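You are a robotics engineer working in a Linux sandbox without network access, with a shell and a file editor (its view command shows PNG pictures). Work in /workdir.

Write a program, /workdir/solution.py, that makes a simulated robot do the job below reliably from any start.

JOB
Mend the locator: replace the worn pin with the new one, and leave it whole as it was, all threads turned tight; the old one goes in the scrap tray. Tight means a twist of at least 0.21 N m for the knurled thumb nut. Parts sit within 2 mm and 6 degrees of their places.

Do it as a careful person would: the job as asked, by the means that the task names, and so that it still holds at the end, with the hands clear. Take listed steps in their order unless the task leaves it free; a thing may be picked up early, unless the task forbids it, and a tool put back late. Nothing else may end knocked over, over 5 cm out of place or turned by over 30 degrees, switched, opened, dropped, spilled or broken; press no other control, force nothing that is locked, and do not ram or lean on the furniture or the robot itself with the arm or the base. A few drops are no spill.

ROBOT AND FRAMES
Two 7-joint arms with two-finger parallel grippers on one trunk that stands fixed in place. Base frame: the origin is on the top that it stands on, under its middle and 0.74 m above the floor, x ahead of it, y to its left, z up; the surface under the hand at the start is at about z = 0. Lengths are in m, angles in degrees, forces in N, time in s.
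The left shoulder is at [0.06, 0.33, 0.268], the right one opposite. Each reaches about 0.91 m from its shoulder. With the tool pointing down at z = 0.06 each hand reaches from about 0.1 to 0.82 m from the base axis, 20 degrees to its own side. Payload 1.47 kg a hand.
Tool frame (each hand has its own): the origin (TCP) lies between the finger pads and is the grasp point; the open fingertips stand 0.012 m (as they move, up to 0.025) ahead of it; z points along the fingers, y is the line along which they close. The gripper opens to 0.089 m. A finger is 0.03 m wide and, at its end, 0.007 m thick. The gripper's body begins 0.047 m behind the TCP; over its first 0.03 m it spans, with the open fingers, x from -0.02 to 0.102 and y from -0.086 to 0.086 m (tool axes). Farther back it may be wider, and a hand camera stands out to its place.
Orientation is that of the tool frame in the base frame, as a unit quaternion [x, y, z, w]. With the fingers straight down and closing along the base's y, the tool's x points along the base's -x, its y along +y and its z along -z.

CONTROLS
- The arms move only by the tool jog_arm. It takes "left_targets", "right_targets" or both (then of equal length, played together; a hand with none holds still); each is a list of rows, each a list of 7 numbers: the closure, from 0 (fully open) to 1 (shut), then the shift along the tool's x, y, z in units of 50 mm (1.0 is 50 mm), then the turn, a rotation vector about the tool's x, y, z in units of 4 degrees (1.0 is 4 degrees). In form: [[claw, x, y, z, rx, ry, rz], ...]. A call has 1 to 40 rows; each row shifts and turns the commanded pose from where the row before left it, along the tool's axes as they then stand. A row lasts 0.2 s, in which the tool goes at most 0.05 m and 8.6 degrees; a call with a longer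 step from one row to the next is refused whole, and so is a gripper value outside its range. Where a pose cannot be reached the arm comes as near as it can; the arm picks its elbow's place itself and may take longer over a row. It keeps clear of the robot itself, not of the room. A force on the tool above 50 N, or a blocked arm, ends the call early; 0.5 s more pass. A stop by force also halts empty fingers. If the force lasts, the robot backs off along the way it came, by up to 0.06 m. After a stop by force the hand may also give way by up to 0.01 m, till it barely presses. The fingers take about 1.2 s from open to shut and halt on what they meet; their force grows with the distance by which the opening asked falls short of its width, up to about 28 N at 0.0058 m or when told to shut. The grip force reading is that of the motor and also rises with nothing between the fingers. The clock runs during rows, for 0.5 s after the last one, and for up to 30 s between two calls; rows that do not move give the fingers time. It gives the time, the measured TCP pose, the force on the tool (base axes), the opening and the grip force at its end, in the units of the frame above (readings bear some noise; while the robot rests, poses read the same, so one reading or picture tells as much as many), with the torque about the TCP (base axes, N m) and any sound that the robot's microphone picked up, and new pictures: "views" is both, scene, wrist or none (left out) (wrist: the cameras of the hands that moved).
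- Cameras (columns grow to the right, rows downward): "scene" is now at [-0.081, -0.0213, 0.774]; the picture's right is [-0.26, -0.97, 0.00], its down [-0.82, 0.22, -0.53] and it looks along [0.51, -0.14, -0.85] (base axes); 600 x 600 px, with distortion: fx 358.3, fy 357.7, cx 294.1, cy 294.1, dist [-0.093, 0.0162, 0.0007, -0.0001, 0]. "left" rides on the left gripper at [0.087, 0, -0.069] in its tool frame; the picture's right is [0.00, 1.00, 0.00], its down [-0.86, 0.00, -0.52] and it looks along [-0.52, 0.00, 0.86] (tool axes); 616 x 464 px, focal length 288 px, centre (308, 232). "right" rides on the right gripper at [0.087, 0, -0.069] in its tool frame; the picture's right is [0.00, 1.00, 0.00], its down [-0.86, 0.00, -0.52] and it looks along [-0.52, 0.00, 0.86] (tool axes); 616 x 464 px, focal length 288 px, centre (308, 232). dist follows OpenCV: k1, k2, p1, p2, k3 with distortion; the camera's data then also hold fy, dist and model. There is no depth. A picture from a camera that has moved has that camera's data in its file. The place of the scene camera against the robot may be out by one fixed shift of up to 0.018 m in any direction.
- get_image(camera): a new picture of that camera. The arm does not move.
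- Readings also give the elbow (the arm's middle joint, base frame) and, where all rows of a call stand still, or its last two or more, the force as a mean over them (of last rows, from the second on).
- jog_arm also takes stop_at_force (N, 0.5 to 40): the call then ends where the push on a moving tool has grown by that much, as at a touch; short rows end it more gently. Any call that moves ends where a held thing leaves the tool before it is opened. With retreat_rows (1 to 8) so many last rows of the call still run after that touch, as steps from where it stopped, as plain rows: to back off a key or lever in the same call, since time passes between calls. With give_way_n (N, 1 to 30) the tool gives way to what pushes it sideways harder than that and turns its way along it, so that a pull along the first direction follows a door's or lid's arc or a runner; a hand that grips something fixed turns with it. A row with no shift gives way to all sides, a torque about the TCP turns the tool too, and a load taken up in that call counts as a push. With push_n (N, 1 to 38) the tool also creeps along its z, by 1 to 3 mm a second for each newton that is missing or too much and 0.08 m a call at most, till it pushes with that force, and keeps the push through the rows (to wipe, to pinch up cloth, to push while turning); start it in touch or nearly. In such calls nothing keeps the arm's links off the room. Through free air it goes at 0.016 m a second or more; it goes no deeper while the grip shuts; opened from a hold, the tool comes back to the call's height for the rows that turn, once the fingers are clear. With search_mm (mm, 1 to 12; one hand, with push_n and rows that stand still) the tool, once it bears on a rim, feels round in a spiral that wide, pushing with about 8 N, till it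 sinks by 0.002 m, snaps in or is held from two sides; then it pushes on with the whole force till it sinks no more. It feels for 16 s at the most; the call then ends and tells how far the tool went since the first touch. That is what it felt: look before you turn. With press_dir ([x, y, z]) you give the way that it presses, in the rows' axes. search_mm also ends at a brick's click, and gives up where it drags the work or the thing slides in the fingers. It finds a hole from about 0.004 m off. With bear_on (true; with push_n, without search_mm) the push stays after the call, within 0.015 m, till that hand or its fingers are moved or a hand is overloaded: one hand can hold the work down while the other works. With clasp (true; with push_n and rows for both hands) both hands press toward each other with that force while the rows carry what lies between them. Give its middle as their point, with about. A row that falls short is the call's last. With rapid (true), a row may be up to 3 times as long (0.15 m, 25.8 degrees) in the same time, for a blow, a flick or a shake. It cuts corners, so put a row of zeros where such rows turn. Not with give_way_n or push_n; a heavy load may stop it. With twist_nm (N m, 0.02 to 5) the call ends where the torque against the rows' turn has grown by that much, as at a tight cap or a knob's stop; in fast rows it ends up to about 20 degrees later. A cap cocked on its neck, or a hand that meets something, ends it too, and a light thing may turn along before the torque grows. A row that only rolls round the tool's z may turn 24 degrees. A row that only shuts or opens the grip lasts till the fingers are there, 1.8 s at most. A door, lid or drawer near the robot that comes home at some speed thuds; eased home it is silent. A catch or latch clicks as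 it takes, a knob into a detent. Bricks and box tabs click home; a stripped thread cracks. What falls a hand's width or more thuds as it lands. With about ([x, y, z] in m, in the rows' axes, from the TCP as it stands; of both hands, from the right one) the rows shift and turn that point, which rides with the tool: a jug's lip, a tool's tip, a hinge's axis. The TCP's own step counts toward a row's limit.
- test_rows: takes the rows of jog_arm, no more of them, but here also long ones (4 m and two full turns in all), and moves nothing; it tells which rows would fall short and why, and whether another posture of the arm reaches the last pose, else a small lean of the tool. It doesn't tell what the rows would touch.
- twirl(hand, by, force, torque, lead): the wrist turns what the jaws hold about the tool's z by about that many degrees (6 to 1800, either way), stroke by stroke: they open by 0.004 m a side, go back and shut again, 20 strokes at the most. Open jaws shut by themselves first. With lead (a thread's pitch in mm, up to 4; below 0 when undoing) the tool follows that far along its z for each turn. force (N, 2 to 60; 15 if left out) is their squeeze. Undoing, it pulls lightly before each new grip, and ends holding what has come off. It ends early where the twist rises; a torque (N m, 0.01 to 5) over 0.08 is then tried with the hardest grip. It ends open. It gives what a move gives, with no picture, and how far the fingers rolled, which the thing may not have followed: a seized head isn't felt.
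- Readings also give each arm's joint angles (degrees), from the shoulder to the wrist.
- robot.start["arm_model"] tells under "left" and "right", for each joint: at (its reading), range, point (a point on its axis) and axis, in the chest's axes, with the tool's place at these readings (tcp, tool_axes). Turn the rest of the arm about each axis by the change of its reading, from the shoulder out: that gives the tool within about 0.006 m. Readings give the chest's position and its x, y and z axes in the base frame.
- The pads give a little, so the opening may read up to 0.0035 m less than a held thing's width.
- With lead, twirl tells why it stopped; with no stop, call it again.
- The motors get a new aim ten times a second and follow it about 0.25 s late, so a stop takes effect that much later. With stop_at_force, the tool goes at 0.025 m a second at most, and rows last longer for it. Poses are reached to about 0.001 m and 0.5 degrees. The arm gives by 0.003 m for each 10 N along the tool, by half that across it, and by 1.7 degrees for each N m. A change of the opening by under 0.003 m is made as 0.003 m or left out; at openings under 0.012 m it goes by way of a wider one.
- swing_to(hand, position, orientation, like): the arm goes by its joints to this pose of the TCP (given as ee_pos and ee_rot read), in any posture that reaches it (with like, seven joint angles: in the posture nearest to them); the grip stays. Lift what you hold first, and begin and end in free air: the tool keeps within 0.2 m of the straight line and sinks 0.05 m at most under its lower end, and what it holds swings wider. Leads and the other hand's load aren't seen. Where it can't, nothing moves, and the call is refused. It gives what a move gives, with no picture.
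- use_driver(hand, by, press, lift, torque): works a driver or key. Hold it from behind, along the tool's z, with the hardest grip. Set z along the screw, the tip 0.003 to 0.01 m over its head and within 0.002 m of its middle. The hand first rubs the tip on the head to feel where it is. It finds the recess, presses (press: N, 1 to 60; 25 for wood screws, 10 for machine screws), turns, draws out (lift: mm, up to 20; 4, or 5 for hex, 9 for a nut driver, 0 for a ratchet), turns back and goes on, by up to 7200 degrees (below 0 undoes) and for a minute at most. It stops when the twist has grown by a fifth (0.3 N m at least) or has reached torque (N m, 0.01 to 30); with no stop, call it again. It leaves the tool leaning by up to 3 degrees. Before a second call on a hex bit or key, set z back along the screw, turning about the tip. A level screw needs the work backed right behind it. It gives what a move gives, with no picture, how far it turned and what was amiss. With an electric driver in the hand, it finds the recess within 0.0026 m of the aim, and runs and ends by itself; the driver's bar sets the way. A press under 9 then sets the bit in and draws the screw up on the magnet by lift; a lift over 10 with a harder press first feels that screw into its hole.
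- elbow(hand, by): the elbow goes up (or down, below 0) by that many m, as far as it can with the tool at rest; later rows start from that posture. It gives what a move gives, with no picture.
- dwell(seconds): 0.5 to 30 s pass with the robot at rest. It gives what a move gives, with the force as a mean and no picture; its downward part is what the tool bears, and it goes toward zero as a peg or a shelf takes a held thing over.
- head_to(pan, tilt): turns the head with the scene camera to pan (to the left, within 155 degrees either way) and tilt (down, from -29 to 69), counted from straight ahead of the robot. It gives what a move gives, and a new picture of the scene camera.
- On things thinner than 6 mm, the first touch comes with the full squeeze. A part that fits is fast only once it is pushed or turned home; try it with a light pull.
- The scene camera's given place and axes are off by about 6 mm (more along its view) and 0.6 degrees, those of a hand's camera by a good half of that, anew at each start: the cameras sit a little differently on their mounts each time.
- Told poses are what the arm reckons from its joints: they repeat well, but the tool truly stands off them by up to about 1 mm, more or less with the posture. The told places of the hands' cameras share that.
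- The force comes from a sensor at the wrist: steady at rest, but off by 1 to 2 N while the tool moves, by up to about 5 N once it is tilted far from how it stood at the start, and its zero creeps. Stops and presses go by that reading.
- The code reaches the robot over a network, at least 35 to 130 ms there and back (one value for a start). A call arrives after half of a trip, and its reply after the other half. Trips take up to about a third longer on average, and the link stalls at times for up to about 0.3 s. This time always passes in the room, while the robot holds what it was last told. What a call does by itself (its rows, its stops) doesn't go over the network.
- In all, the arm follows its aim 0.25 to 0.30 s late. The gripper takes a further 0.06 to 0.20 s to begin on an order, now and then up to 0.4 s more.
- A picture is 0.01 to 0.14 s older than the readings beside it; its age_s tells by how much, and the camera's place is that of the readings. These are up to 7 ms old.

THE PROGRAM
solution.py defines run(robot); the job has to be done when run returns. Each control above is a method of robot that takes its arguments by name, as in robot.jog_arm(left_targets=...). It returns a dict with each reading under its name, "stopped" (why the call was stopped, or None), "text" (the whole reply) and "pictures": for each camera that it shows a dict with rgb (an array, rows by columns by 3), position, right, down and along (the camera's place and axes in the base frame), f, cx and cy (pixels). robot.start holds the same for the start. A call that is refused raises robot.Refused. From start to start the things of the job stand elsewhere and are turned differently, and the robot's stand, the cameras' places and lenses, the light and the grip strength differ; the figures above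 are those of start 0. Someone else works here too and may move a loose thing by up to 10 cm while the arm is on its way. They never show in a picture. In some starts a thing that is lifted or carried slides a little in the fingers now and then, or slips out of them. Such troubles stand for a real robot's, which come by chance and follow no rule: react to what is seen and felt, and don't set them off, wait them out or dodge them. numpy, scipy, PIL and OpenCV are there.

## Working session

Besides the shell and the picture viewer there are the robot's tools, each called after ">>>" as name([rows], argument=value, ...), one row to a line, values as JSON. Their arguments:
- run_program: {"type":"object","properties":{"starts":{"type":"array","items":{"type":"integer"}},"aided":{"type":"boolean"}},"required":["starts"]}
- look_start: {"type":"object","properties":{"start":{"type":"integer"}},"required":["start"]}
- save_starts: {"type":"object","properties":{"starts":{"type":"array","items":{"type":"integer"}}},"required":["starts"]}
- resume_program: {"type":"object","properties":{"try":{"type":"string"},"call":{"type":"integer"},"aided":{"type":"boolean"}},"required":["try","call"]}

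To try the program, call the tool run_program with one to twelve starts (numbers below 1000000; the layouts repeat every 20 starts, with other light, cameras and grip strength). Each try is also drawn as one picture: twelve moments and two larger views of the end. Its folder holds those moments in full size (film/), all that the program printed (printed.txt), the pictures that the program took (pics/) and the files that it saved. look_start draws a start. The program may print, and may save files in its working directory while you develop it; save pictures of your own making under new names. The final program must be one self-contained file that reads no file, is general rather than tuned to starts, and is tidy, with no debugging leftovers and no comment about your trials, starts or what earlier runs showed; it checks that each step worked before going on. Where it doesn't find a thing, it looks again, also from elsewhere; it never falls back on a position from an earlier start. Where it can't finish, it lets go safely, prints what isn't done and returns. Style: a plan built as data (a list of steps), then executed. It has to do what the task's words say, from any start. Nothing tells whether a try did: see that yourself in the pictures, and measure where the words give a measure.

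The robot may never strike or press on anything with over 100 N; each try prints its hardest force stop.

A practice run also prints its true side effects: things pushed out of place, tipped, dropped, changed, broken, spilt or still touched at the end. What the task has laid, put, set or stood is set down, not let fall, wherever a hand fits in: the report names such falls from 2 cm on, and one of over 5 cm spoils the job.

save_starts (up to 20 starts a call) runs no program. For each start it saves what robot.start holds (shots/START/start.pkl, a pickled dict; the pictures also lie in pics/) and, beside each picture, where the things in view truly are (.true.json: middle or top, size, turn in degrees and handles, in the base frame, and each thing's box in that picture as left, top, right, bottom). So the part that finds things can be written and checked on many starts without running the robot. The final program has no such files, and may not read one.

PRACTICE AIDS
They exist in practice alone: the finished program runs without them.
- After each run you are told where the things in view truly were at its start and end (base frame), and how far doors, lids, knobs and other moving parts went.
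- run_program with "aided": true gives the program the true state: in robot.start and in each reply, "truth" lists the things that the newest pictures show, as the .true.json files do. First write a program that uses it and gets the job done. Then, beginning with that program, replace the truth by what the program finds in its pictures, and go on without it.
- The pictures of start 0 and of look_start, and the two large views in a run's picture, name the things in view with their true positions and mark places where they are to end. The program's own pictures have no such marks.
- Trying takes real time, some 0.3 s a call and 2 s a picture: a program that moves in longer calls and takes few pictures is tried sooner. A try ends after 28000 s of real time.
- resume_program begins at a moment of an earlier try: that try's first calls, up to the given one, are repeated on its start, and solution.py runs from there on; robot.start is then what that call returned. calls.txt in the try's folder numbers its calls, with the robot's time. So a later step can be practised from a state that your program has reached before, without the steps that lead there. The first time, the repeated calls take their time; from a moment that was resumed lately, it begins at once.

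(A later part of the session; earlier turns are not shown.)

```bash
cd /workdir; cat dev/p1_vision.py dev/p2_hand.py
```

```text
# ---------------------------------------------------------------- seeing

Edges = namedtuple("Edges", "points normals found weights tried")
Match = namedtuple("Match", "score pose")


class Camera:
    """A hand's camera. `mount` corrects its told place: a turn and a shift in the camera's own axes."""

    def __init__(self):
        pitch = turn("y", -31.15)
        self.nominal = Pose(pitch @ turn("z", 90), np.array([0.0867, 0.0, -0.069]))
        self.mount = np.zeros(6)
        self.table = None

    @property
    def on_tool(self):
        turned = Rotation.from_rotvec(self.mount[:3], degrees=True).as_matrix()
        return compose(self.nominal, Pose(turned, self.mount[3:]))


def table_colour(rgb):
    """The mean colour of the commonest tint in a picture that shows mostly table."""
    pixels = rgb[::4, ::4].reshape(-1, 3)
    pixels = pixels[pixels[:, 1] > 0.6 * np.median(pixels[:, 1])]
    tint = np.log(pixels[:, [0, 2]] / pixels[:, [1]])
    greenest = np.argsort(tint.sum(axis=1))[:len(tint) // 3]
    near = np.linalg.norm(tint - np.median(tint[greenest], axis=0), axis=1) < 0.09
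    return np.median(pixels[near], axis=0)


class View:
    """A picture from a hand, sorted into colours by their tint against the green table."""

    def __init__(self, camera, picture, tcp, opening):
        self.camera, self.focal = camera, picture["f"]
        self.centre = np.array([picture["cx"], picture["cy"]]) - 0.5
        axes = np.column_stack([picture["right"], picture["down"], picture["along"]])
        self.tool = Pose(Rotation.from_matrix(axes @ camera.nominal.axes.T).as_matrix(), tcp)
        self.rgb = picture["rgb"].astype(np.float32)
        smooth = cv2.GaussianBlur(self.rgb, (0, 0), 1.0) + 6
        if camera.table is None:
            camera.table = table_colour(smooth)
        red, green, blue = np.moveaxis(np.log(smooth / camera.table), -1, 0)
        red, blue = red - green, blue - green
        self.masks = {"green": (red + blue < 0.2) & (blue > -0.17) & (blue - red < 0.25) & (green > -1.2),
                      "brass": (blue < -0.22) & (red > 0.12) & (red < 0.85),
                      "blue": blue - red > 0.33,
                      "red": (red > 0.95) & (blue > -0.35)}
        self.masks["dark"] = ~np.any(list(self.masks.values()), axis=0) & (red < 0.55) & (green < 0.05)
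        self.masks["red"] = ndimage.binary_fill_holes(self.masks["red"])
        self.hidden = self.silhouette(finger_pieces(opening), self.tool, 3)

    @property
    def eye(self):
        return compose(self.tool, self.camera.on_tool)

    def project(self, points):
        local = apply(invert(self.eye), points)
        return self.centre + self.focal * local[..., :2] / np.maximum(local[..., 2:], 0.005)

    def on_level(self, pixel, z):
        """The point at height z that is seen at this pixel; None if the ray hardly sinks."""
        eye = self.eye
        ray = eye.axes @ np.r_[(pixel - self.centre) / self.focal, 1]
        return eye.at + ray * (z - eye.at[2]) / ray[2] if ray[2] < -0.25 * np.linalg.norm(ray) else None

    def at(self, mask, pixels, outside=False):
        column, row = np.moveaxis(np.round(pixels).astype(int), -1, 0)
        inside = (row >= 0) & (row < mask.shape[0]) & (column >= 0) & (column < mask.shape[1])
        return np.where(inside, mask[row.clip(0, mask.shape[0] - 1), column.clip(0, mask.shape[1] - 1)], outside)

    def silhouette(self, pieces, pose, margin=0):
        return draw([self.project(apply(pose, piece)) for piece in pieces], self.rgb.shape[:2], margin)

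    def outline(self, shape, pose):
        """Points along the shape's outline, in its own frame, and their outward normals in the picture."""
        points, normals = [], []
        for piece in shape.pieces:
            pixels = self.project(apply(pose, piece))
            hull = cv2.convexHull(pixels.astype(np.float32), returnPoints=False).ravel()
            sides = pixels[np.roll(hull, -1)] - pixels[hull]
            lengths = np.linalg.norm(sides, axis=1) + 1e-9
            stations = np.arange(1, lengths.sum(), max(2.5, lengths.sum() / 150))
            side = np.searchsorted(lengths.cumsum(), stations)
            share = (1 - (lengths.cumsum()[side] - stations) / lengths[side])[:, None]
            points.append(piece[hull[side]] * (1 - share) + piece[np.roll(hull, -1)[side]] * share)
            normals.append(sides[side, ::-1] * [1, -1] / lengths[side, None])
        points, normals = np.concatenate(points), np.concatenate(normals)
        outer = ~self.at(self.silhouette(shape.pieces, pose), self.project(apply(pose, points)) + 2 * normals)
        return points[outer], normals[outer]

    def edges(self, shape, pose, covers, reach):
        """For each visible point of the outline, the nearest place where the shape's colour ends."""
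        hidden = self.hidden
        for other, its_pose in covers:
            hidden = hidden | self.silhouette(other.pieces, its_pose, 2)
        points, normals = self.outline(shape, pose)
        pixels = self.project(apply(pose, points))
        seen = ~self.at(hidden, pixels, True) & ~self.at(hidden, pixels + 2 * normals, True)
        points, normals, pixels = points[seen], normals[seen], pixels[seen]
        steps = np.arange(-reach - 2, reach + 2.1)
        across = pixels[:, None] + steps[:, None] * normals[:, None]
        own, clear = self.at(self.masks[shape.colour], across), ~self.at(hidden, across, True)
        ends = own[:, :-3] & own[:, 1:-2] & ~own[:, 2:-1] & ~own[:, 3:] & clear[:, 2:-1]
        offsets = np.where(ends, steps[1:-2] + 0.5, np.inf)
        offset = offsets[np.arange(len(offsets)), np.abs(offsets).argmin(axis=1)]
        met = np.isfinite(offset)
        points, normals, found = points[met], normals[met], pixels[met] + offset[met, None] * normals[met]
        contrast = np.ones(len(found))
        for _ in range(2):
            across = found[:, None] + np.linspace(-2.5, 2.5, 11)[:, None] * normals[:, None]
            profile = np.stack([ndimage.map_coordinates(self.rgb[..., k], across.T[::-1], order=1, mode="nearest").T
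                                for k in range(3)], axis=-1)
            inner, outer = profile[:, :2].mean(axis=1), profile[:, -2:].mean(axis=1)
            contrast = np.linalg.norm(inner - outer, axis=1) + 1e-6
            share = np.einsum("nkc,nc->nk", profile - outer[:, None], inner - outer) / contrast[:, None] ** 2
            found = found + np.clip(5.5 * (share.mean(axis=1) - 0.5), -1, 1)[:, None] * normals
        return Edges(points, normals, found, np.minimum(contrast / 30, 1), int(seen.sum()))

    def share_of(self, colour, shape, pose):
        """The share of this colour where the shape would be seen."""
        body = self.silhouette(shape.pieces, pose) & ~self.hidden
        return self.masks[colour][body].sum() / max(body.sum(), 1)

    def overlap(self, shape, pose):
        """From 0 to 1: how well the shape's colour fills the shape there, and no more than that."""
        rim = self.silhouette(shape.pieces, pose, 6) & ~self.silhouette(shape.pieces, pose) & ~self.hidden
        spill = self.masks[shape.colour][rim].sum() / max(rim.sum(), 1)
        return self.share_of(shape.colour, shape, pose) * (1 - spill / 2)

    def spot(self, shape, rests):
        """Rough matches of the shape to the patches of its colour, best first. A rest is a pose whose place is open."""
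        own = self.masks[shape.colour] & ~self.hidden
        own = cv2.morphologyEx(own.astype(np.uint8), cv2.MORPH_OPEN, np.ones((3, 3), np.uint8))
        count, _, stats, middles = cv2.connectedComponentsWithStats(own)
        pad, corners, matches = 250, np.concatenate(shape.pieces), []
        votes = np.pad(np.where(self.hidden, 0, own * 2.0 - 1), pad).astype(np.float32)
        for k, rest in product(np.argsort(-stats[1:, 4])[:25] + 1, rests):
            middle = apply(rest, corners).mean(axis=0)
            point = self.on_level(middles[k], middle[2])
            if point is None:
                continue
            pose = Pose(rest.axes, rest.at + point - middle)
            hulls = [self.project(apply(pose, piece)) for piece in shape.pieces]
            origin = np.floor(np.concatenate(hulls).min(axis=0)).astype(int) - 6
            size = np.ceil(np.concatenate(hulls).max(axis=0)).astype(int) + 6 - origin
            slack = int(max(size.max() * 0.4, stats[k, 2:4].max() * 0.5))
            low, high = np.maximum(origin + pad - slack, 0), origin + pad + size + slack
            window = votes[low[1]:high[1], low[0]:high[0]]
            if size.max() > 450 or window.shape[0] < size[1] or window.shape[1] < size[0]:
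                continue
            body = draw([hull - origin for hull in hulls], size[::-1])
            if not 0.15 * body.sum() < stats[k, 4] < 8 * body.sum():
                continue
            rim = draw([hull - origin for hull in hulls], size[::-1], 5) & ~draw([h - origin for h in hulls], size[::-1], 1)
            pattern = (body / body.sum() - 0.6 * rim / rim.sum()).astype(np.float32) / 1.6
            _, score, _, best = cv2.minMaxLoc(cv2.matchTemplate(window, pattern, cv2.TM_CCORR))
            moved = self.on_level(middles[k] + low + best - pad - origin, middle[2])
            if moved is not None:
                matches.append(Match(score, Pose(rest.axes, rest.at + moved - middle)))
        return sorted(matches, key=lambda match: -match.score)


def draw(hulls, size, margin=0):
    mask = np.zeros(tuple(size), np.uint8)
    for pixels in hulls:
        cv2.fillConvexPoly(mask, cv2.convexHull((np.clip(pixels, -4000, 4000) * 16).astype(np.int32)), 1, shift=4)
    return cv2.dilate(mask, cv2.getStructuringElement(cv2.MORPH_ELLIPSE, (2 * margin + 1,) * 2)) > 0


def fit(scene, spread, reaches=(10, 5, 3, 2)):
    """Fits parameters, expected at 0 +- spread, so that outlines meet the edges in the pictures.

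    scene(parameters) lists (view, shape, pose, covers). Gives the parameters and the share of outline that fits.
    """
    spread = np.array(spread, float)

    def misses(scaled, edges):
        return [np.sum(edge.normals * (view.project(apply(pose, edge.points)) - edge.found), axis=1)
                for (view, _, pose, _), edge in zip(scene(scaled * spread), edges)]

    scaled = np.zeros(len(spread))
    for reach in reaches:
        edges = [view.edges(*seen, reach) for view, *seen in scene(scaled * spread)]
        weights = np.concatenate([edge.weights * np.sqrt(20 / max(edge.tried, 60)) for edge in edges])

        def cost(trial):
            miss = np.concatenate(misses(trial, edges))
            return np.r_[trial, weights * miss / np.sqrt(1 + (3 * miss / reach) ** 2) ** 0.75]

        scaled = least_squares(cost, scaled, max_nfev=15, jac=lambda trial: approx_fprime(trial, cost, 1e-4)).x
    fitting = np.abs(np.concatenate(misses(scaled, edges))) < 1.2
    return scaled * spread, fitting.sum() / max(sum(edge.tried for edge in edges), 20)


def nudged(pose, change, pivot=(0, 0, 0)):
    """The pose shifted by change[:3] and turned by change[3:] about a point of its own, in the outer axes."""
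    axes = Rotation.from_rotvec(change[3:], degrees=True).as_matrix() @ pose.axes
    return Pose(axes, apply(pose, pivot) + change[:3] - axes @ pivot)


def assembled(view, locator):
    """The scene of the whole locator, for fit."""
    pin, block = (WORN_PIN, compose(locator, PIN_SEAT)), (BLOCK, compose(locator, BLOCK_SEAT))
    nuts = [(NUT, compose(locator, seat)) for seat in NUT_SEATS]
    return [(view, *nut, [pin]) for nut in nuts] + [(view, PLATE, compose(locator, PLATE_SEAT), [pin, block] + nuts)]


def calibrate(views, rough):
    """Fits the locator's pose and the camera's mount together to one hand's views of it."""
    def scene(change):
        views[0].camera.mount = change[3:]
        return [seen for view in views for seen in assembled(view, slid(rough, change))]

    change, share = fit(scene, [0.01, 0.01, 3] + [0.5] * 3 + [0.003] * 3, (24, 12, 6, 3, 2))
    scene(change)
    return Match(share, slid(rough, change))


def slid(pose, change):
    """The pose shifted by change[:2] on its level and turned by change[2] about the vertical."""
    return Pose(turn("z", change[2]) @ pose.axes, pose.at + [change[0], change[1], 0])


def laid(part, pose, level):
    """The pose in which a part comes to rest on a level when it is let go in this one."""
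    lean = np.degrees(np.arccos(np.clip(pose.axes[2, 2], -1, 1)))
    wanted = min((0, 93.3) if part.is_pin else (0, 90, 180), key=lambda rest: abs(rest - lean))
    about = np.cross(UP, pose.axes[:, 2]) + [1e-9, 0, 0]
    pose = nudged(pose, np.r_[0, 0, 0, about / np.linalg.norm(about) * (wanted - lean)], part.hold)
    return Pose(pose.axes, pose.at + UP * (level - apply(pose, part.corners)[:, 2].min()))


def held_pose(view, part, fresh=False):
    """Where a held part lies in the tool frame, and the share of its outline that bears this out.

    A part that has just been gripped is still at its height, but may have been pushed aside. Later it slides down.
    """
    down = -view.tool.axes[2] * [1, 0, 1]
    aside = np.cross(down, [0, 1, 0])
    slides = [nudged(part.grip, np.r_[down * slide, 0, 0, 0]) for slide in np.arange(-0.004, 0.025, 0.002)]
    start = part.grip if fresh else max(slides, key=lambda grip: view.overlap(part.shape, compose(view.tool, grip)))

    def moved(change):
        return nudged(start, np.r_[down * change[0] + aside * change[1], 0, change[2], 0], part.hold)

    spread = [0.0002, 0.001, 0.3] if fresh else [0.004, 0.0002, 2 if part.is_bar else 0.5]
    change, share = fit(lambda change: [(view, part.shape, compose(view.tool, moved(change)), [])], spread, (6, 3, 2))
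    return moved(change), share


def seated_rise(view, part, seat, others):
    """How far a part stands over its seat, and the share of its outline that bears this out."""
    shape = Shape(part.shape.colour, PIN_PIECES[:1]) if part.is_pin else part.shape
    covers = [(other, pose) for other, pose in others if pose.at[2] > seat.at[2] or other.pieces is PIN_PIECES]
    change, share = fit(lambda change: [(view, shape, nudged(seat, [*change, 0, 0, 0]), covers)],
                        [0.0004, 0.0004, 0.005], (8, 4, 2))
    return change[2], share


def measure(views, part, point, levels):
    """The pose near a point that best explains several views of a part; None if none shows it."""
    best = None
    for level in levels:
        leans = {}
        for view in views:
            for match in view.spot(part.shape, list(part.rests(level))):
                lean = round(match.pose.axes[2, 2])
                near = np.linalg.norm((apply(match.pose, part.corners).mean(axis=0) - point)[:2]) < 0.05
                if near and match.score > leans.get(lean, Match(0.4, None)).score:
                    leans[lean] = match
        for _, rough in leans.values():
            change, share = fit(lambda change: [(view, part.shape, slid(rough, change), []) for view in views],
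                                [0.005, 0.005, 8], (12, 6, 3, 2))
            if not best or share > best.score:
                best = Match(share, slid(rough, change))
    return best


# ---------------------------------------------------------------- hands

FULL_OPENING = 0.0888
Stance = namedtuple("Stance", "at roll tilt")


def pose_of(stance):
    return Pose(attitude(stance.roll, stance.tilt), np.asarray(stance.at, float))


def raised(stance, by):
    return stance._replace(at=stance.at + by * UP)


def fingertip(opening):
    """How far the fingertips stand ahead of the TCP."""
    return np.interp(opening, [0.0, 0.022, 0.036, 0.049, 0.062, 0.089],
                     [0.0246, 0.0254, 0.0246, 0.0232, 0.0208, 0.0122])


def finger_pieces(opening):
    """The two fingers and their links, as pieces of eight corners in the tool frame."""
    tip, inner = fingertip(opening), opening / 2
    blade = [(x, inner + y, tip + z) for x in (-0.015, 0.015)
             for y, z in ((0, 0), (0.007, 0), (0, -0.05), (0.012, -0.05))]
    link = [(x, y, z) for x in (-0.02, 0.02) for y, z in
            ((inner + 0.002, tip - 0.045), (inner + 0.028, tip - 0.045), (0.02, -0.07), (inner + 0.04, -0.07))]
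    return [np.array(piece) * [1, side, 1] for piece in (blade, link) for side in (1, -1)]


def filled(piece, spacing):
    """Points all through a piece of eight corners."""
    points = piece.reshape(2, 2, 2, 3)
    for axis in range(3):
        first, last = np.split(points, 2, axis)
        shares = np.linspace(0, 1, 2 + int(np.linalg.norm(last - first, axis=-1).max() / spacing))
        points = np.concatenate([first + share * (last - first) for share in shares], axis)
    return points.reshape(-1, 3)


GRIPPER_BODY = np.concatenate([filled(piece, 0.012) for piece in (
    box(0.054, 0.186, -0.09, -0.045), box(0.09, 0.08, -0.12, -0.043) + [0.063, 0, 0], box(0.1, 0.12, -0.25, -0.078))])


def gripper_cloud(*openings):
    fingers = [filled(piece, 0.006) for opening in openings for piece in finger_pieces(opening)]
    return np.concatenate(fingers + [GRIPPER_BODY])


class Hand:
    """One arm with its gripper and camera. `aim` is the pose that the arm was last told to hold."""

    def __init__(self, robot, name):
        self.robot, self.name, self.reply = robot, name, robot.start
        self.side = 1 if name == "right" else -1
        self.shoulder = np.array(robot.start["arm_model"][name]["point"][0][:2])
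        self.camera, self.locator, self.part, self.parked = Camera(), None, None, False
        self.closure = max(0.0, 1 - self.opening / FULL_OPENING)
        self.roll = self.roll_at(self.pose.at, self.reading("joint angles")[6])
        self.adopt_pose()

    def reading(self, what):
        return np.array(self.reply[f"{self.name}_{what}"])

    @property
    def pose(self):
        return Pose(Rotation.from_quat(self.reading("ee_rot")).as_matrix(), self.reading("ee_pos"))

    @property
    def stance(self):
        return Stance(self.aim.at, self.roll, self.tilt)

    @property
    def opening(self):
        return float(self.reading("grip_width"))

    def adopt_pose(self):
        self.aim = self.pose
        self.roll += wrap(90 - heading(self.aim.axes[:, 1]) - self.roll)
        self.tilt = np.degrees(np.arctan2(self.aim.axes[2, 0], -self.aim.axes[2, 2]))

    def reach(self, point):
        return np.linalg.norm(np.asarray(point)[..., :2] - self.shoulder, axis=-1)

    def roll_at(self, point, wrist):
        """The roll at which the last joint reads about `wrist` with the tool over this point."""
        return self.side * (wrist + 180) - heading(point[:2] - self.shoulder)

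    def rolls_like(self, roll, point, period):
        """The rolls that equal this one within the period and that the wrist can take, easiest first."""
        middle, easy = self.roll_at(point, 0), self.roll_at(point, -70)
        rolls = np.arange(middle - 155 + (roll - middle + 155) % period, middle + 155, period)
        return sorted(rolls, key=lambda candidate: abs(candidate - easy))

    def rows(self, stances, step, swing):
        """Rows from the aim through the stances, each of at most `step` and `swing`."""
        rows, last, start = [], self.aim, np.hstack(self.stance)
        for end in map(np.hstack, stances):
            span = end - start
            count = int(np.ceil(max(np.linalg.norm(span[:3]) / step, np.linalg.norm(span[3:]) / swing, 0.5)))
            for state in np.linspace(start, end, count + 1)[1:]:
                pose = Pose(attitude(*state[3:]), state[:3])
                change = compose(invert(last), pose)
                twist = Rotation.from_matrix(change.axes).as_rotvec(degrees=True)
                rows.append([float(v) for v in (self.closure, *change.at / 0.05, *twist / 4)])
                last = pose
            start = end
        return rows

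    def can_follow(self, stances):
        try:
            reply = self.robot.test_rows(**{f"{self.name}_targets": self.rows(stances, 0.15, 45)})
        except self.robot.Refused:
            return False
        return "every row is in reach" in reply["text"]

    def jog(self, rows, **options):
        """Plays rows; tells why they were stopped, if they were."""
        for k in range(0, len(rows), 40):
            self.reply = self.robot.jog_arm(**{f"{self.name}_targets": rows[k:k + 40]}, **options)
            if self.reply["stopped"]:
                self.adopt_pose()
                if "left the tool" in self.reply["stopped"]:
                    raise Trouble(f"the {self.name} hand lost what it held")
                return self.reply["stopped"]
        return None

    def follow(self, stances, step, **options):
        stopped = self.jog(self.rows(stances, step, 7.5), **options)
        if not stopped:
            self.aim, self.roll, self.tilt = pose_of(stances[-1]), stances[-1].roll, stances[-1].tilt
        return stopped

    def glide(self, *stances, step=0.036):
        """A move through free air."""
        stopped = self.follow(stances, step)
        if stopped:
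            raise Trouble(f"the {self.name} arm was stopped ({stopped})")
        if np.linalg.norm(self.pose.at - self.aim.at) > 0.012:
            self.adopt_pose()
            raise Trouble(f"the {self.name} arm fell short of its aim")

    def settle(self, stance, within=0.0005):
        """Comes down to a stance in small steps, correcting on the way what the arm's friction leaves over."""
        rise = float(np.clip(self.aim.at[2] - stance.at[2], 0, 0.006))
        for _ in range(5):
            self.glide(raised(stance, rise), step=0.02)
            lean = Rotation.from_matrix(self.aim.axes.T @ self.pose.axes).as_rotvec(degrees=True)
            miss = self.pose.at - self.aim.at
            good = np.abs(miss).max() <= within and np.abs(lean).max() <= 0.4
            if good and rise == 0:
                break
            if not good:
                self.aim = compose(self.aim, Pose(Rotation.from_rotvec(0.7 * lean, degrees=True).as_matrix(),
                                                  0.7 * miss @ self.aim.axes))
            rise = 0 if good else max(rise - 0.003, 0)
        else:
            self.glide(stance)

    def feel(self, rise, force, step=0.004):
        """Moves slowly straight up or down; True if it met something on the way."""
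        return bool(self.follow([raised(self.stance, rise)], step, stop_at_force=force))

    def twist(self, degrees, sink=0.0, **options):
        """Rolls about the tool's own axis while sinking along it; tells why it was stopped, if it was."""
        count = max(1, int(np.ceil(abs(degrees) / 22)))
        row = [float(v) for v in (self.closure, 0, 0, sink / count / 0.05, 0, 0, degrees / count / 4)]
        roll, self.roll = self.roll, self.roll + degrees / 2
        stopped = self.jog([row] * count, **options)
        if not stopped:
            self.aim, self.roll = compose(self.aim, placed(0, 0, sink, degrees)), roll + degrees
        return stopped

    def open_to(self, opening):
        closure = float(np.clip(1 - opening / FULL_OPENING, 0, 1))
        if closure != self.closure:
            self.closure = closure
            self.jog([[closure, 0, 0, 0, 0, 0, 0]])

    def look(self):
        picture = self.robot.get_image(camera=self.name)["pictures"][self.name]
        return View(self.camera, picture, self.pose.at, self.opening)
```

```bash
cd /workdir; cat dev/p3_chart.py; sed -n 1,330p dev/p4_job.py
```

```text
# ---------------------------------------------------------------- the chart of the bench

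class Chart:
    """Heights over the bench. Space counts as free where a picture has shown the table through it."""

    CORNER, CELL, SIZE = np.array([-0.15, -0.75]), 0.005, (200, 300)
    LEVELS = np.arange(0, 0.27, 0.02)

    def __init__(self):
        self.cells = self.CORNER + (np.moveaxis(np.indices(self.SIZE), 0, -1) + 0.5) * self.CELL
        coarse = self.cells[::2, ::2] + self.CELL / 2
        self.voxels = np.stack([np.dstack([coarse, np.full(coarse.shape[:2], z)]) for z in self.LEVELS])
        self.clear()

    def clear(self):
        self.unseen = np.ones(self.voxels.shape[:3], bool)

    def carve(self, view):
        table = cv2.morphologyEx(view.masks["green"].astype(np.uint8), cv2.MORPH_CLOSE, np.ones((3, 3), np.uint8))
        table = cv2.erode(table, cv2.getStructuringElement(cv2.MORPH_ELLIPSE, (13, 13))) > 0
        self.unseen[self.unseen] = ~view.at(table, view.project(self.voxels[self.unseen]))

    def beside_table(self):
        """The cells behind the table's near edge and beyond its sides."""
        beside = np.zeros(self.SIZE, bool)
        rows, columns = np.nonzero(~self.unseen[0])
        if len(rows):
            beside[:2 * rows.min() + 4] = beside[:, :2 * columns.min() + 6] = beside[:, 2 * columns.max() - 4:] = True
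        return beside

    def carved_heights(self):
        """How high unseen space reaches. Only what could stand on the table counts; beside it is a low ledge."""
        heights, solid = np.where(self.unseen[0], 0.02, 0.0), self.unseen[0] & ~self.beside_table()[::2, ::2]
        for z, unseen in zip(self.LEVELS, self.unseen):
            solid = unseen & ndimage.binary_dilation(solid)
            heights[solid] = z + 0.02
        return np.kron(heights, np.ones((2, 2)))

    def footprint(self, points, margin=0.0):
        return draw([(points[:, 1::-1] - self.CORNER[::-1]) / self.CELL - 0.5], self.SIZE, round(margin / self.CELL))

    def lookup(self, heights, points):
        index = np.clip(((points[..., :2] - self.CORNER) / self.CELL).astype(int), 0, np.array(self.SIZE) - 1)
        return heights[index[..., 0], index[..., 1]]

    def headroom(self, heights, cloud, stance):
        """The least height of the tool's points over what is under them."""
        points = apply(pose_of(stance), cloud)
        return np.min(points[:, 2] - self.lookup(heights, points))


# ---------------------------------------------------------------- the job

SURVEY_STATIONS = [(0.46, 0.36, 180), (0.46, 0.04, 180), (0.30, 0.02, 0), (0.30, 0.36, 0)]   # x, y outward, roll
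STUDY_STATIONS = [(0.03, 0, 0.27, -130, 0), (0, 0, 0.205, -130, 0), (0, 0.03, 0.21, -40, 0),   # x, y, z, wrist, tilt
                  (0.04, -0.04, 0.25, -40, 20), (0, 0, 0.205, 50, 0), (0.02, 0.03, 0.23, 110, 0)]
GRASP_TILTS = (0, 15, -15, 30, -30, -45, 45, 60)
TABLE_TILTS = (-33, 63)
PECKS = [(0, 0)] + [(r * np.cos(a), r * np.sin(a)) for r, n in ((0.0013, 6), (0.0026, 12))
                    for a in np.arange(n) * 2 * np.pi / n]
STROKE, STROKE_Z, STROKE_OPENING = 280, 0.1655, 0.035
TIGHT, FIRM = 0.21, 0.33


class Job:
    """What is known about the bench, and the skills that the plan is made of."""

    def __init__(self, robot):
        self.hands = [Hand(robot, "right"), Hand(robot, "left")]
        self.chart = Chart()
        self.locator = self.tray = self.holder = None
        self.parts = {part.name: part for part in (
            Part("first nut", NUT, NUT_SEATS[0], 0.028, 0.012, 0.009),
            Part("second nut", NUT, NUT_SEATS[1], 0.028, 0.012, 0.009),
            Part("rest block", BLOCK, BLOCK_SEAT, 0.042, 0.008, 0.0055),
            Part("keeper plate", PLATE, PLATE_SEAT, 0.050, 0.006, 0.004),
            Part("worn pin", WORN_PIN, PIN_SEAT, 0.016, 0.064, 0.012),
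            Part("new pin", NEW_PIN, PIN_SEAT, 0.016, 0.060, 0.015))}
        self.parts["new pin"].seated = False

    # ------------------------------------------------------------ getting about

    def heights(self, without=None):
        """The chart, with the things whose places are known drawn in."""
        heights = self.chart.carved_heights()
        resting = [part for part in self.parts.values() if part.pose and not part.hand and not part.lost]
        fixed = [(pieces, pose) for pieces, pose in
                 ((FIXTURE, self.locator), ([HOLDER], self.holder), (TRAY.pieces, self.tray)) if pose]
        for pieces, pose in fixed:
            heights[self.chart.footprint(apply(pose, pieces[0]), 0.025)] = 0
        loose = [(part.shape.pieces, part.pose) for part in resting if part is not without]
        for pieces, pose in fixed + [(ROBOT, placed(0, 0, 0))] + loose:
            for piece in pieces:
                points = apply(pose, piece)
                heights = np.maximum(heights, self.chart.footprint(points) * points[:, 2].max())
            if pose is self.tray:
                heights[self.chart.footprint(apply(pose, TRAY_INSIDE))] = TRAY_FLOOR
        return heights

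    def cloud(self, hand):
        """Points of the gripper and of what it holds, in the tool frame."""
        points = gripper_cloud(hand.opening)
        if hand.part:
            low, high = hand.part.corners.min(axis=0), hand.part.corners.max(axis=0)
            points = np.r_[points, apply(hand.part.grip, filled(np.array(list(product(*zip(low, high)))), 0.008))]
        return points

    def route(self, hand, goal):
        """Stances that lead to the goal: up, across over whatever stands between, and down."""
        heights, cloud = ndimage.maximum_filter(self.heights(), 5), self.cloud(hand)
        start, end = np.hstack(hand.stance), np.hstack(goal)
        count = int(max(np.linalg.norm((end - start)[:2]) / 0.035, np.linalg.norm((end - start)[3:]) / 15)) + 2
        stances = [Stance(state[:3], *state[3:]) for state in np.linspace(start, end, count)]
        levels = np.array([stance.at[2] for stance in stances])
        need = levels + [0.015 - self.chart.headroom(heights, cloud, stance) for stance in stances]
        need = np.maximum(ndimage.maximum_filter1d(need, 3), levels)
        need = np.minimum(np.maximum.accumulate(need), np.maximum.accumulate(need[::-1])[::-1]).clip(0, 0.42)
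        return [stance._replace(at=at_height(stance.at, z)) for stance, z in zip(stances, need)] + [goal]

    def can_get_to(self, hand, goal):
        """Whether the arm reaches the goal from above; a hand at work is first taken out of the way."""
        if hand.reach(goal.at) > 0.78:
            return False
        self.make_way(hand)
        route = self.route(hand, goal)
        return hand.can_follow(route[:-2:max(1, len(route) // 8)] + route[-2:])

    def travel(self, hand, goal):
        self.make_way(hand)
        hand.parked = False
        hand.glide(*self.route(hand, goal))

    def make_way(self, hand):
        for other in self.hands:
            if other is not hand:
                self.park(other)

    def park(self, hand):
        if not hand.parked:
            spot = np.array([0.28, -0.48 * hand.side, 0.36])
            hand.glide(*self.route(hand, Stance(spot, hand.roll_at(spot, -100), 0)))
            hand.parked = True

    def above(self, hand, stance, gap=0.018):
        """The stance, raised until the tool is that far over everything under it."""
        headroom = self.chart.headroom(ndimage.maximum_filter(self.heights(), 5), self.cloud(hand), stance)
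        return raised(stance, max(gap - headroom, 0))

    # ------------------------------------------------------------ finding things

    def look(self, hand):
        view = hand.look()
        self.chart.carve(view)
        return view

    def scan(self, hand):
        """Views of the bench from high up, on this hand's side."""
        for x, y, roll in SURVEY_STATIONS:
            self.travel(hand, Stance(np.array([x, -y * hand.side, 0.38]), roll * hand.side, 0))
            yield self.look(hand)

    def survey(self):
        """Finds the locator and the tray, and lets each hand measure the locator for itself."""
        self.locator = None
        views = [view for hand in self.hands for view in self.scan(hand)]
        rests = [placed(0, 0, 0, yaw) for yaw in range(0, 180, 10)]
        matches = sorted((match for view in views for match in view.spot(NUT_PAIR, rests)), key=lambda m: -m.score)
        if not matches or matches[0].score < 0.6:
            raise Trouble("the locator was not found")
        self.note_locator(matches[0].pose)
        for hand in self.hands[::-1]:
            views += self.study(hand)
        self.chart.clear()
        for view in views:
            self.chart.carve(view)
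        self.note_locator(self.hands[0].locator)
        if not self.note_tray(views):
            raise Trouble("the scrap tray was not found")
        self.note_new_pin(views)

    def note_locator(self, pose):
        self.locator = pose
        for part in self.parts.values():
            if part.seated:
                part.pose = compose(pose, part.seat)

    def study(self, hand):
        """Looks at the locator from several sides, to measure both it and how the camera sits."""
        views = []
        for x, y, z, wrist, tilt in STUDY_STATIONS:
            roll = hand.roll_at(self.locator.at, wrist)
            self.travel(hand, Stance(at_height(self.locator.at, z) + attitude(roll) @ [x, y, 0], roll, tilt))
            views.append(self.look(hand))
        share, hand.locator = calibrate(views, self.locator)
        if share < 0.65:
            raise Trouble(f"the {hand.name} camera does not see the locator clearly")
        return views

    def note_tray(self, views):
        rests = [placed(0, 0, 0, yaw) for yaw in range(0, 180, 15)]
        matches = [(match, view) for view in views for match in view.spot(TRAY, rests)[:1]]
        if not matches:
            return False
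        (score, rough), view = max(matches, key=lambda pair: pair[0].score)
        change, _ = fit(lambda change: [(view, TRAY, slid(rough, change), [])], [0.02, 0.02, 10], (16, 8, 4))
        if score > 0.5:
            self.tray = slid(rough, change)
        return score > 0.5

    def note_new_pin(self, views):
        """The new pin stands in its holder where most views agree on it."""
        pin, rest = self.parts["new pin"], placed(0, 0, HOLDER_FLOOR)
        head = Shape("brass", PIN_PIECES[:2])
        matches = [match for view in views for match in view.spot(head, [rest])[:2] if match.score > 0.5]
        agreement = [sum(other.score for other in matches if np.linalg.norm(other.pose.at - match.pose.at) < 0.008)
                     for match in matches]
        pin.lost = not matches or max(agreement) < 2
        pin.pose = placed(*self.locator.at) if pin.lost else matches[int(np.argmax(agreement))].pose
        self.holder = None if pin.lost else placed(*pin.pose.at[:2], 0)

    def covers(self, part):
        """What may hide a part that is at rest."""
        return [(Shape("", [HOLDER * [0.3, 0.3, 0.7]]), self.holder)] if part.is_pin and self.holder else []

    def confirm(self, view, part):
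        """Measures a part anew near where it is thought to rest; False if it is not there."""
        start = part.pose
        change, share = fit(lambda change: [(view, part.shape, slid(start, change), [])],
                            [0.005, 0.005, 5 if part.is_bar or start.axes[2, 2] ** 2 < 0.5 else 0.01], (12, 6, 3, 2))
        if share < 0.6 or view.overlap(part.shape, slid(start, change)) < 0.6:
            return False
        part.pose = slid(start, change)
        return True

    def sightings(self, view, part):
        """Rough poses in which the part may lie in this view, best first."""
        heights = self.heights(without=part)
        rests = list(part.rests(0.0)) + ([placed(0, 0, HOLDER_FLOOR)] if part.shape is NEW_PIN else [])
        twins = [other.pose for other in self.parts.values()
                 if other is not part and other.shape is part.shape and not other.hand and not other.lost]
        found = []
        for match in view.spot(part.shape, rests):
            middle = apply(match.pose, part.hold)
            if (match.score > 0.55 and self.chart.lookup(heights, middle) < 0.05
                    and all(np.linalg.norm((middle - apply(pose, part.hold))[:2]) > 0.02 for pose in twins + found)):
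                found.append(match.pose)
        return found

    def views_for(self, part):
        """Views of ever more of the bench, beginning where the part was last."""
        hand = min(self.hands, key=lambda hand: abs(hand.reach(part.pose.at) - 0.42) + 0.12 * hand.parked)
        for wrist in (-110, 30):
            stance = Stance(at_height(part.pose.at, 0.27), hand.roll_at(part.pose.at, wrist), 0)
            if self.can_get_to(hand, self.above(hand, stance)):
                self.travel(hand, self.above(hand, stance))
                yield self.look(hand)
        for hand in self.hands:
            yield from self.scan(hand)

    def search(self, part):
        """Looks for a part until it is found and measured."""
        part.lost, part.seated, part.bad_grasps, tried = True, False, [], []
        for view in self.views_for(part):
            for rough in self.sightings(view, part)[:2]:
                if all(np.linalg.norm(rough.at - pose.at) > 0.02 for pose in tried):
                    tried.append(rough)
                    if self.examine(part, apply(rough, part.corners).mean(axis=0)):
                        return
        raise Trouble(f"the {part.name} was not found")

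    def examine(self, part, point):
        """Looks closely at a place from several sides; True if the part is there, in whichever pose."""
        hand = min(self.hands, key=lambda hand: abs(hand.reach(point) - 0.42) + 0.12 * hand.parked)
        views = []
        for wrist in sorted((-125, -10, 105), key=lambda wrist: abs(hand.roll_at(point, wrist) - hand.roll)):
            stance = self.above(hand, Stance(point + 0.12 * UP, hand.roll_at(point, wrist), 0))
            if self.can_get_to(hand, stance):
                self.travel(hand, stance)
                views.append(self.look(hand))
        best = measure(views, part, point, self.levels_at(point, part))
        if best and best.score > 0.6:
            part.pose, part.lost = best.pose, False
        return not part.lost

    def levels_at(self, point, part):
        """The heights of what a part at this place may rest on."""
        heights = self.heights(without=part)
        under = heights[np.linalg.norm(self.chart.cells - point[:2], axis=-1) < 0.02]
        levels = {round(z, 3) for z in under if z < STUD_TOP} | {0.0}
        if part.shape is NEW_PIN and self.holder:
            levels.add(HOLDER_FLOOR)
        return sorted(levels)

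    # ------------------------------------------------------------ taking and leaving

    def resting_tilts(self, part, grip):
        """The tilts in which a part so gripped can be left: (quarter turns from how it is wanted, tilt)."""
        up = grip.axes[:, 2]
        upright = np.degrees(np.arctan2(up[0], -up[2]))
        lacks = (1, 0, 0, 1) if part.shape is WORN_PIN else (0, 1, 1, 2)
        least = -50 if part.shape is NEW_PIN else -20 if part.shape is WORN_PIN else TABLE_TILTS[0]
        tilts = [(lack, wrap(upright + quarter)) for lack, quarter in zip(lacks, (0, 90, -90, 180))]
        return sorted((pair for pair in tilts if least <= pair[1] <= TABLE_TILTS[1]), key=lambda p: (p[0], abs(p[1])))

    def grasps(self, part):
        """Hands and stances that can take the part without touching anything else, best first."""
        pose, heights, options = part.pose, self.heights(without=part), []
        cloud, tip = gripper_cloud(part.width, part.width + 0.02), fingertip(part.width)
        hold, standing = apply(pose, part.hold), abs(pose.axes[2, 2]) > 0.8
        across = heading(pose.axes[:, 1]) if part.is_bar else heading(pose.axes[:, 2]) + 90
        period = 180 if part.is_bar or not standing else 15
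        for hand, tilt in product(self.hands, GRASP_TILTS):
            for order, roll in enumerate(hand.rolls_like(90 - across if period == 180 else 0, hold, period)):
                stance = Stance(hold - (tip - part.depth) * attitude(roll, tilt)[:, 2], roll, tilt)
                short = max(0.0019 - self.chart.headroom(heights, cloud, stance), 0)
                stance = raised(stance, short)
                drop = part.depth * np.cos(np.radians(tilt)) + 0.015 * abs(np.sin(np.radians(tilt))) - short
                endings = self.resting_tilts(part, compose(invert(pose_of(stance)), pose))
                if drop < 0.003 or not endings or hand.reach(hold) > 0.76:
                    continue
                if any(name == hand.name and abs(r - roll) < 40 and t == tilt for name, r, t in part.bad_grasps):
                    continue
                tight = self.chart.headroom(ndimage.maximum_filter(heights, 5), GRIPPER_BODY, stance) < 0.005
                cost = (200 * endings[0][0] + abs(endings[0][1]) + 0.1 * abs(tilt) + 3000 * short + 10 * tight
                        + order * period / 30 + 20 * (hand.side < 0) + 400 * max(abs(hand.reach(hold) - 0.44) - 0.16, 0))
                options.append((cost, hand, stance))
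        return [(hand, stance) for _, hand, stance in sorted(options, key=lambda option: option[0])]

    def approach(self, part):
        """Brings an open hand over the part; gives the hand and the stance in which to take it."""
        for _ in range(4):
            if part.lost:
                self.search(part)
            hand, stance = next((grasp for grasp in self.grasps(part)[:25] if self.can_get_to(*grasp)), (None, None))
            if not hand:
                part.lost, part.bad_grasps = not part.seated, []
                raise Trouble(f"no hand can get at the {part.name}")
            hand.open_to(part.width + 0.02)
            self.travel(hand, self.above(hand, stance))
            before = part.pose
            if part.seated:
                part.pose = compose(hand.locator, part.seat)
            elif not self.confirm(self.look(hand), part):
                part.lost = True
                continue
            change = compose(part.pose, invert(before))
            return hand, Stance(apply(change, stance.at), stance.roll - heading(change.axes[:, 0]), stance.tilt)
        raise Trouble(f"the {part.name} is not where it seemed to be")

    def take(self, part):
        """Grips a part and lifts it clear."""
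        hand, stance = self.approach(part)
        hand.settle(stance._replace(at=at_height(stance.at, hand.aim.at[2])), 0.0008)
        if hand.feel(stance.at[2] - hand.aim.at[2], 5, 0.005) and hand.pose.at[2] > stance.at[2] + 0.003:
            part.bad_grasps.append((hand.name, stance.roll, stance.tilt))
            raise Trouble(f"the fingers met something on their way to the {part.name}")
        hand.settle(stance, 0.0008)
        hand.open_to(0)
        if abs(hand.opening - part.width + 0.001) > 0.004:
            part.lost = True
            raise Trouble(f"the fingers did not close on the {part.name}")
        self.note_grip(hand, part, part.pose)
        lift = self.above(hand, hand.stance).at[2] - hand.aim.at[2]
        if hand.feel(lift, 20, 0.005):
            raise Trouble(f"the {part.name} sticks")
        part.seated = False
        self.check_grip(part)

    def note_grip(self, hand, part, pose):
        """Works out how a part that stood at this pose lies in the jaws that have just shut on it."""
        grip = compose(invert(hand.pose), pose)
        if part.is_bar:
            across = grip.axes[:, 1] * np.sign(grip.axes[1, 1])
            squaring = np.degrees(np.cross(across, [0, 1, 0]))
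        else:
            squaring = np.degrees(np.cross(grip.axes[:, 2], grip.axes[:, 2] * [1, 0, 1]))
        part.grip = nudged(grip, [0, -apply(grip, part.hold)[1], 0, *squaring], part.hold)
        part.hand, hand.part, part.bad_grasps = hand, part, []
        if not part.is_bar and not part.seated:
```

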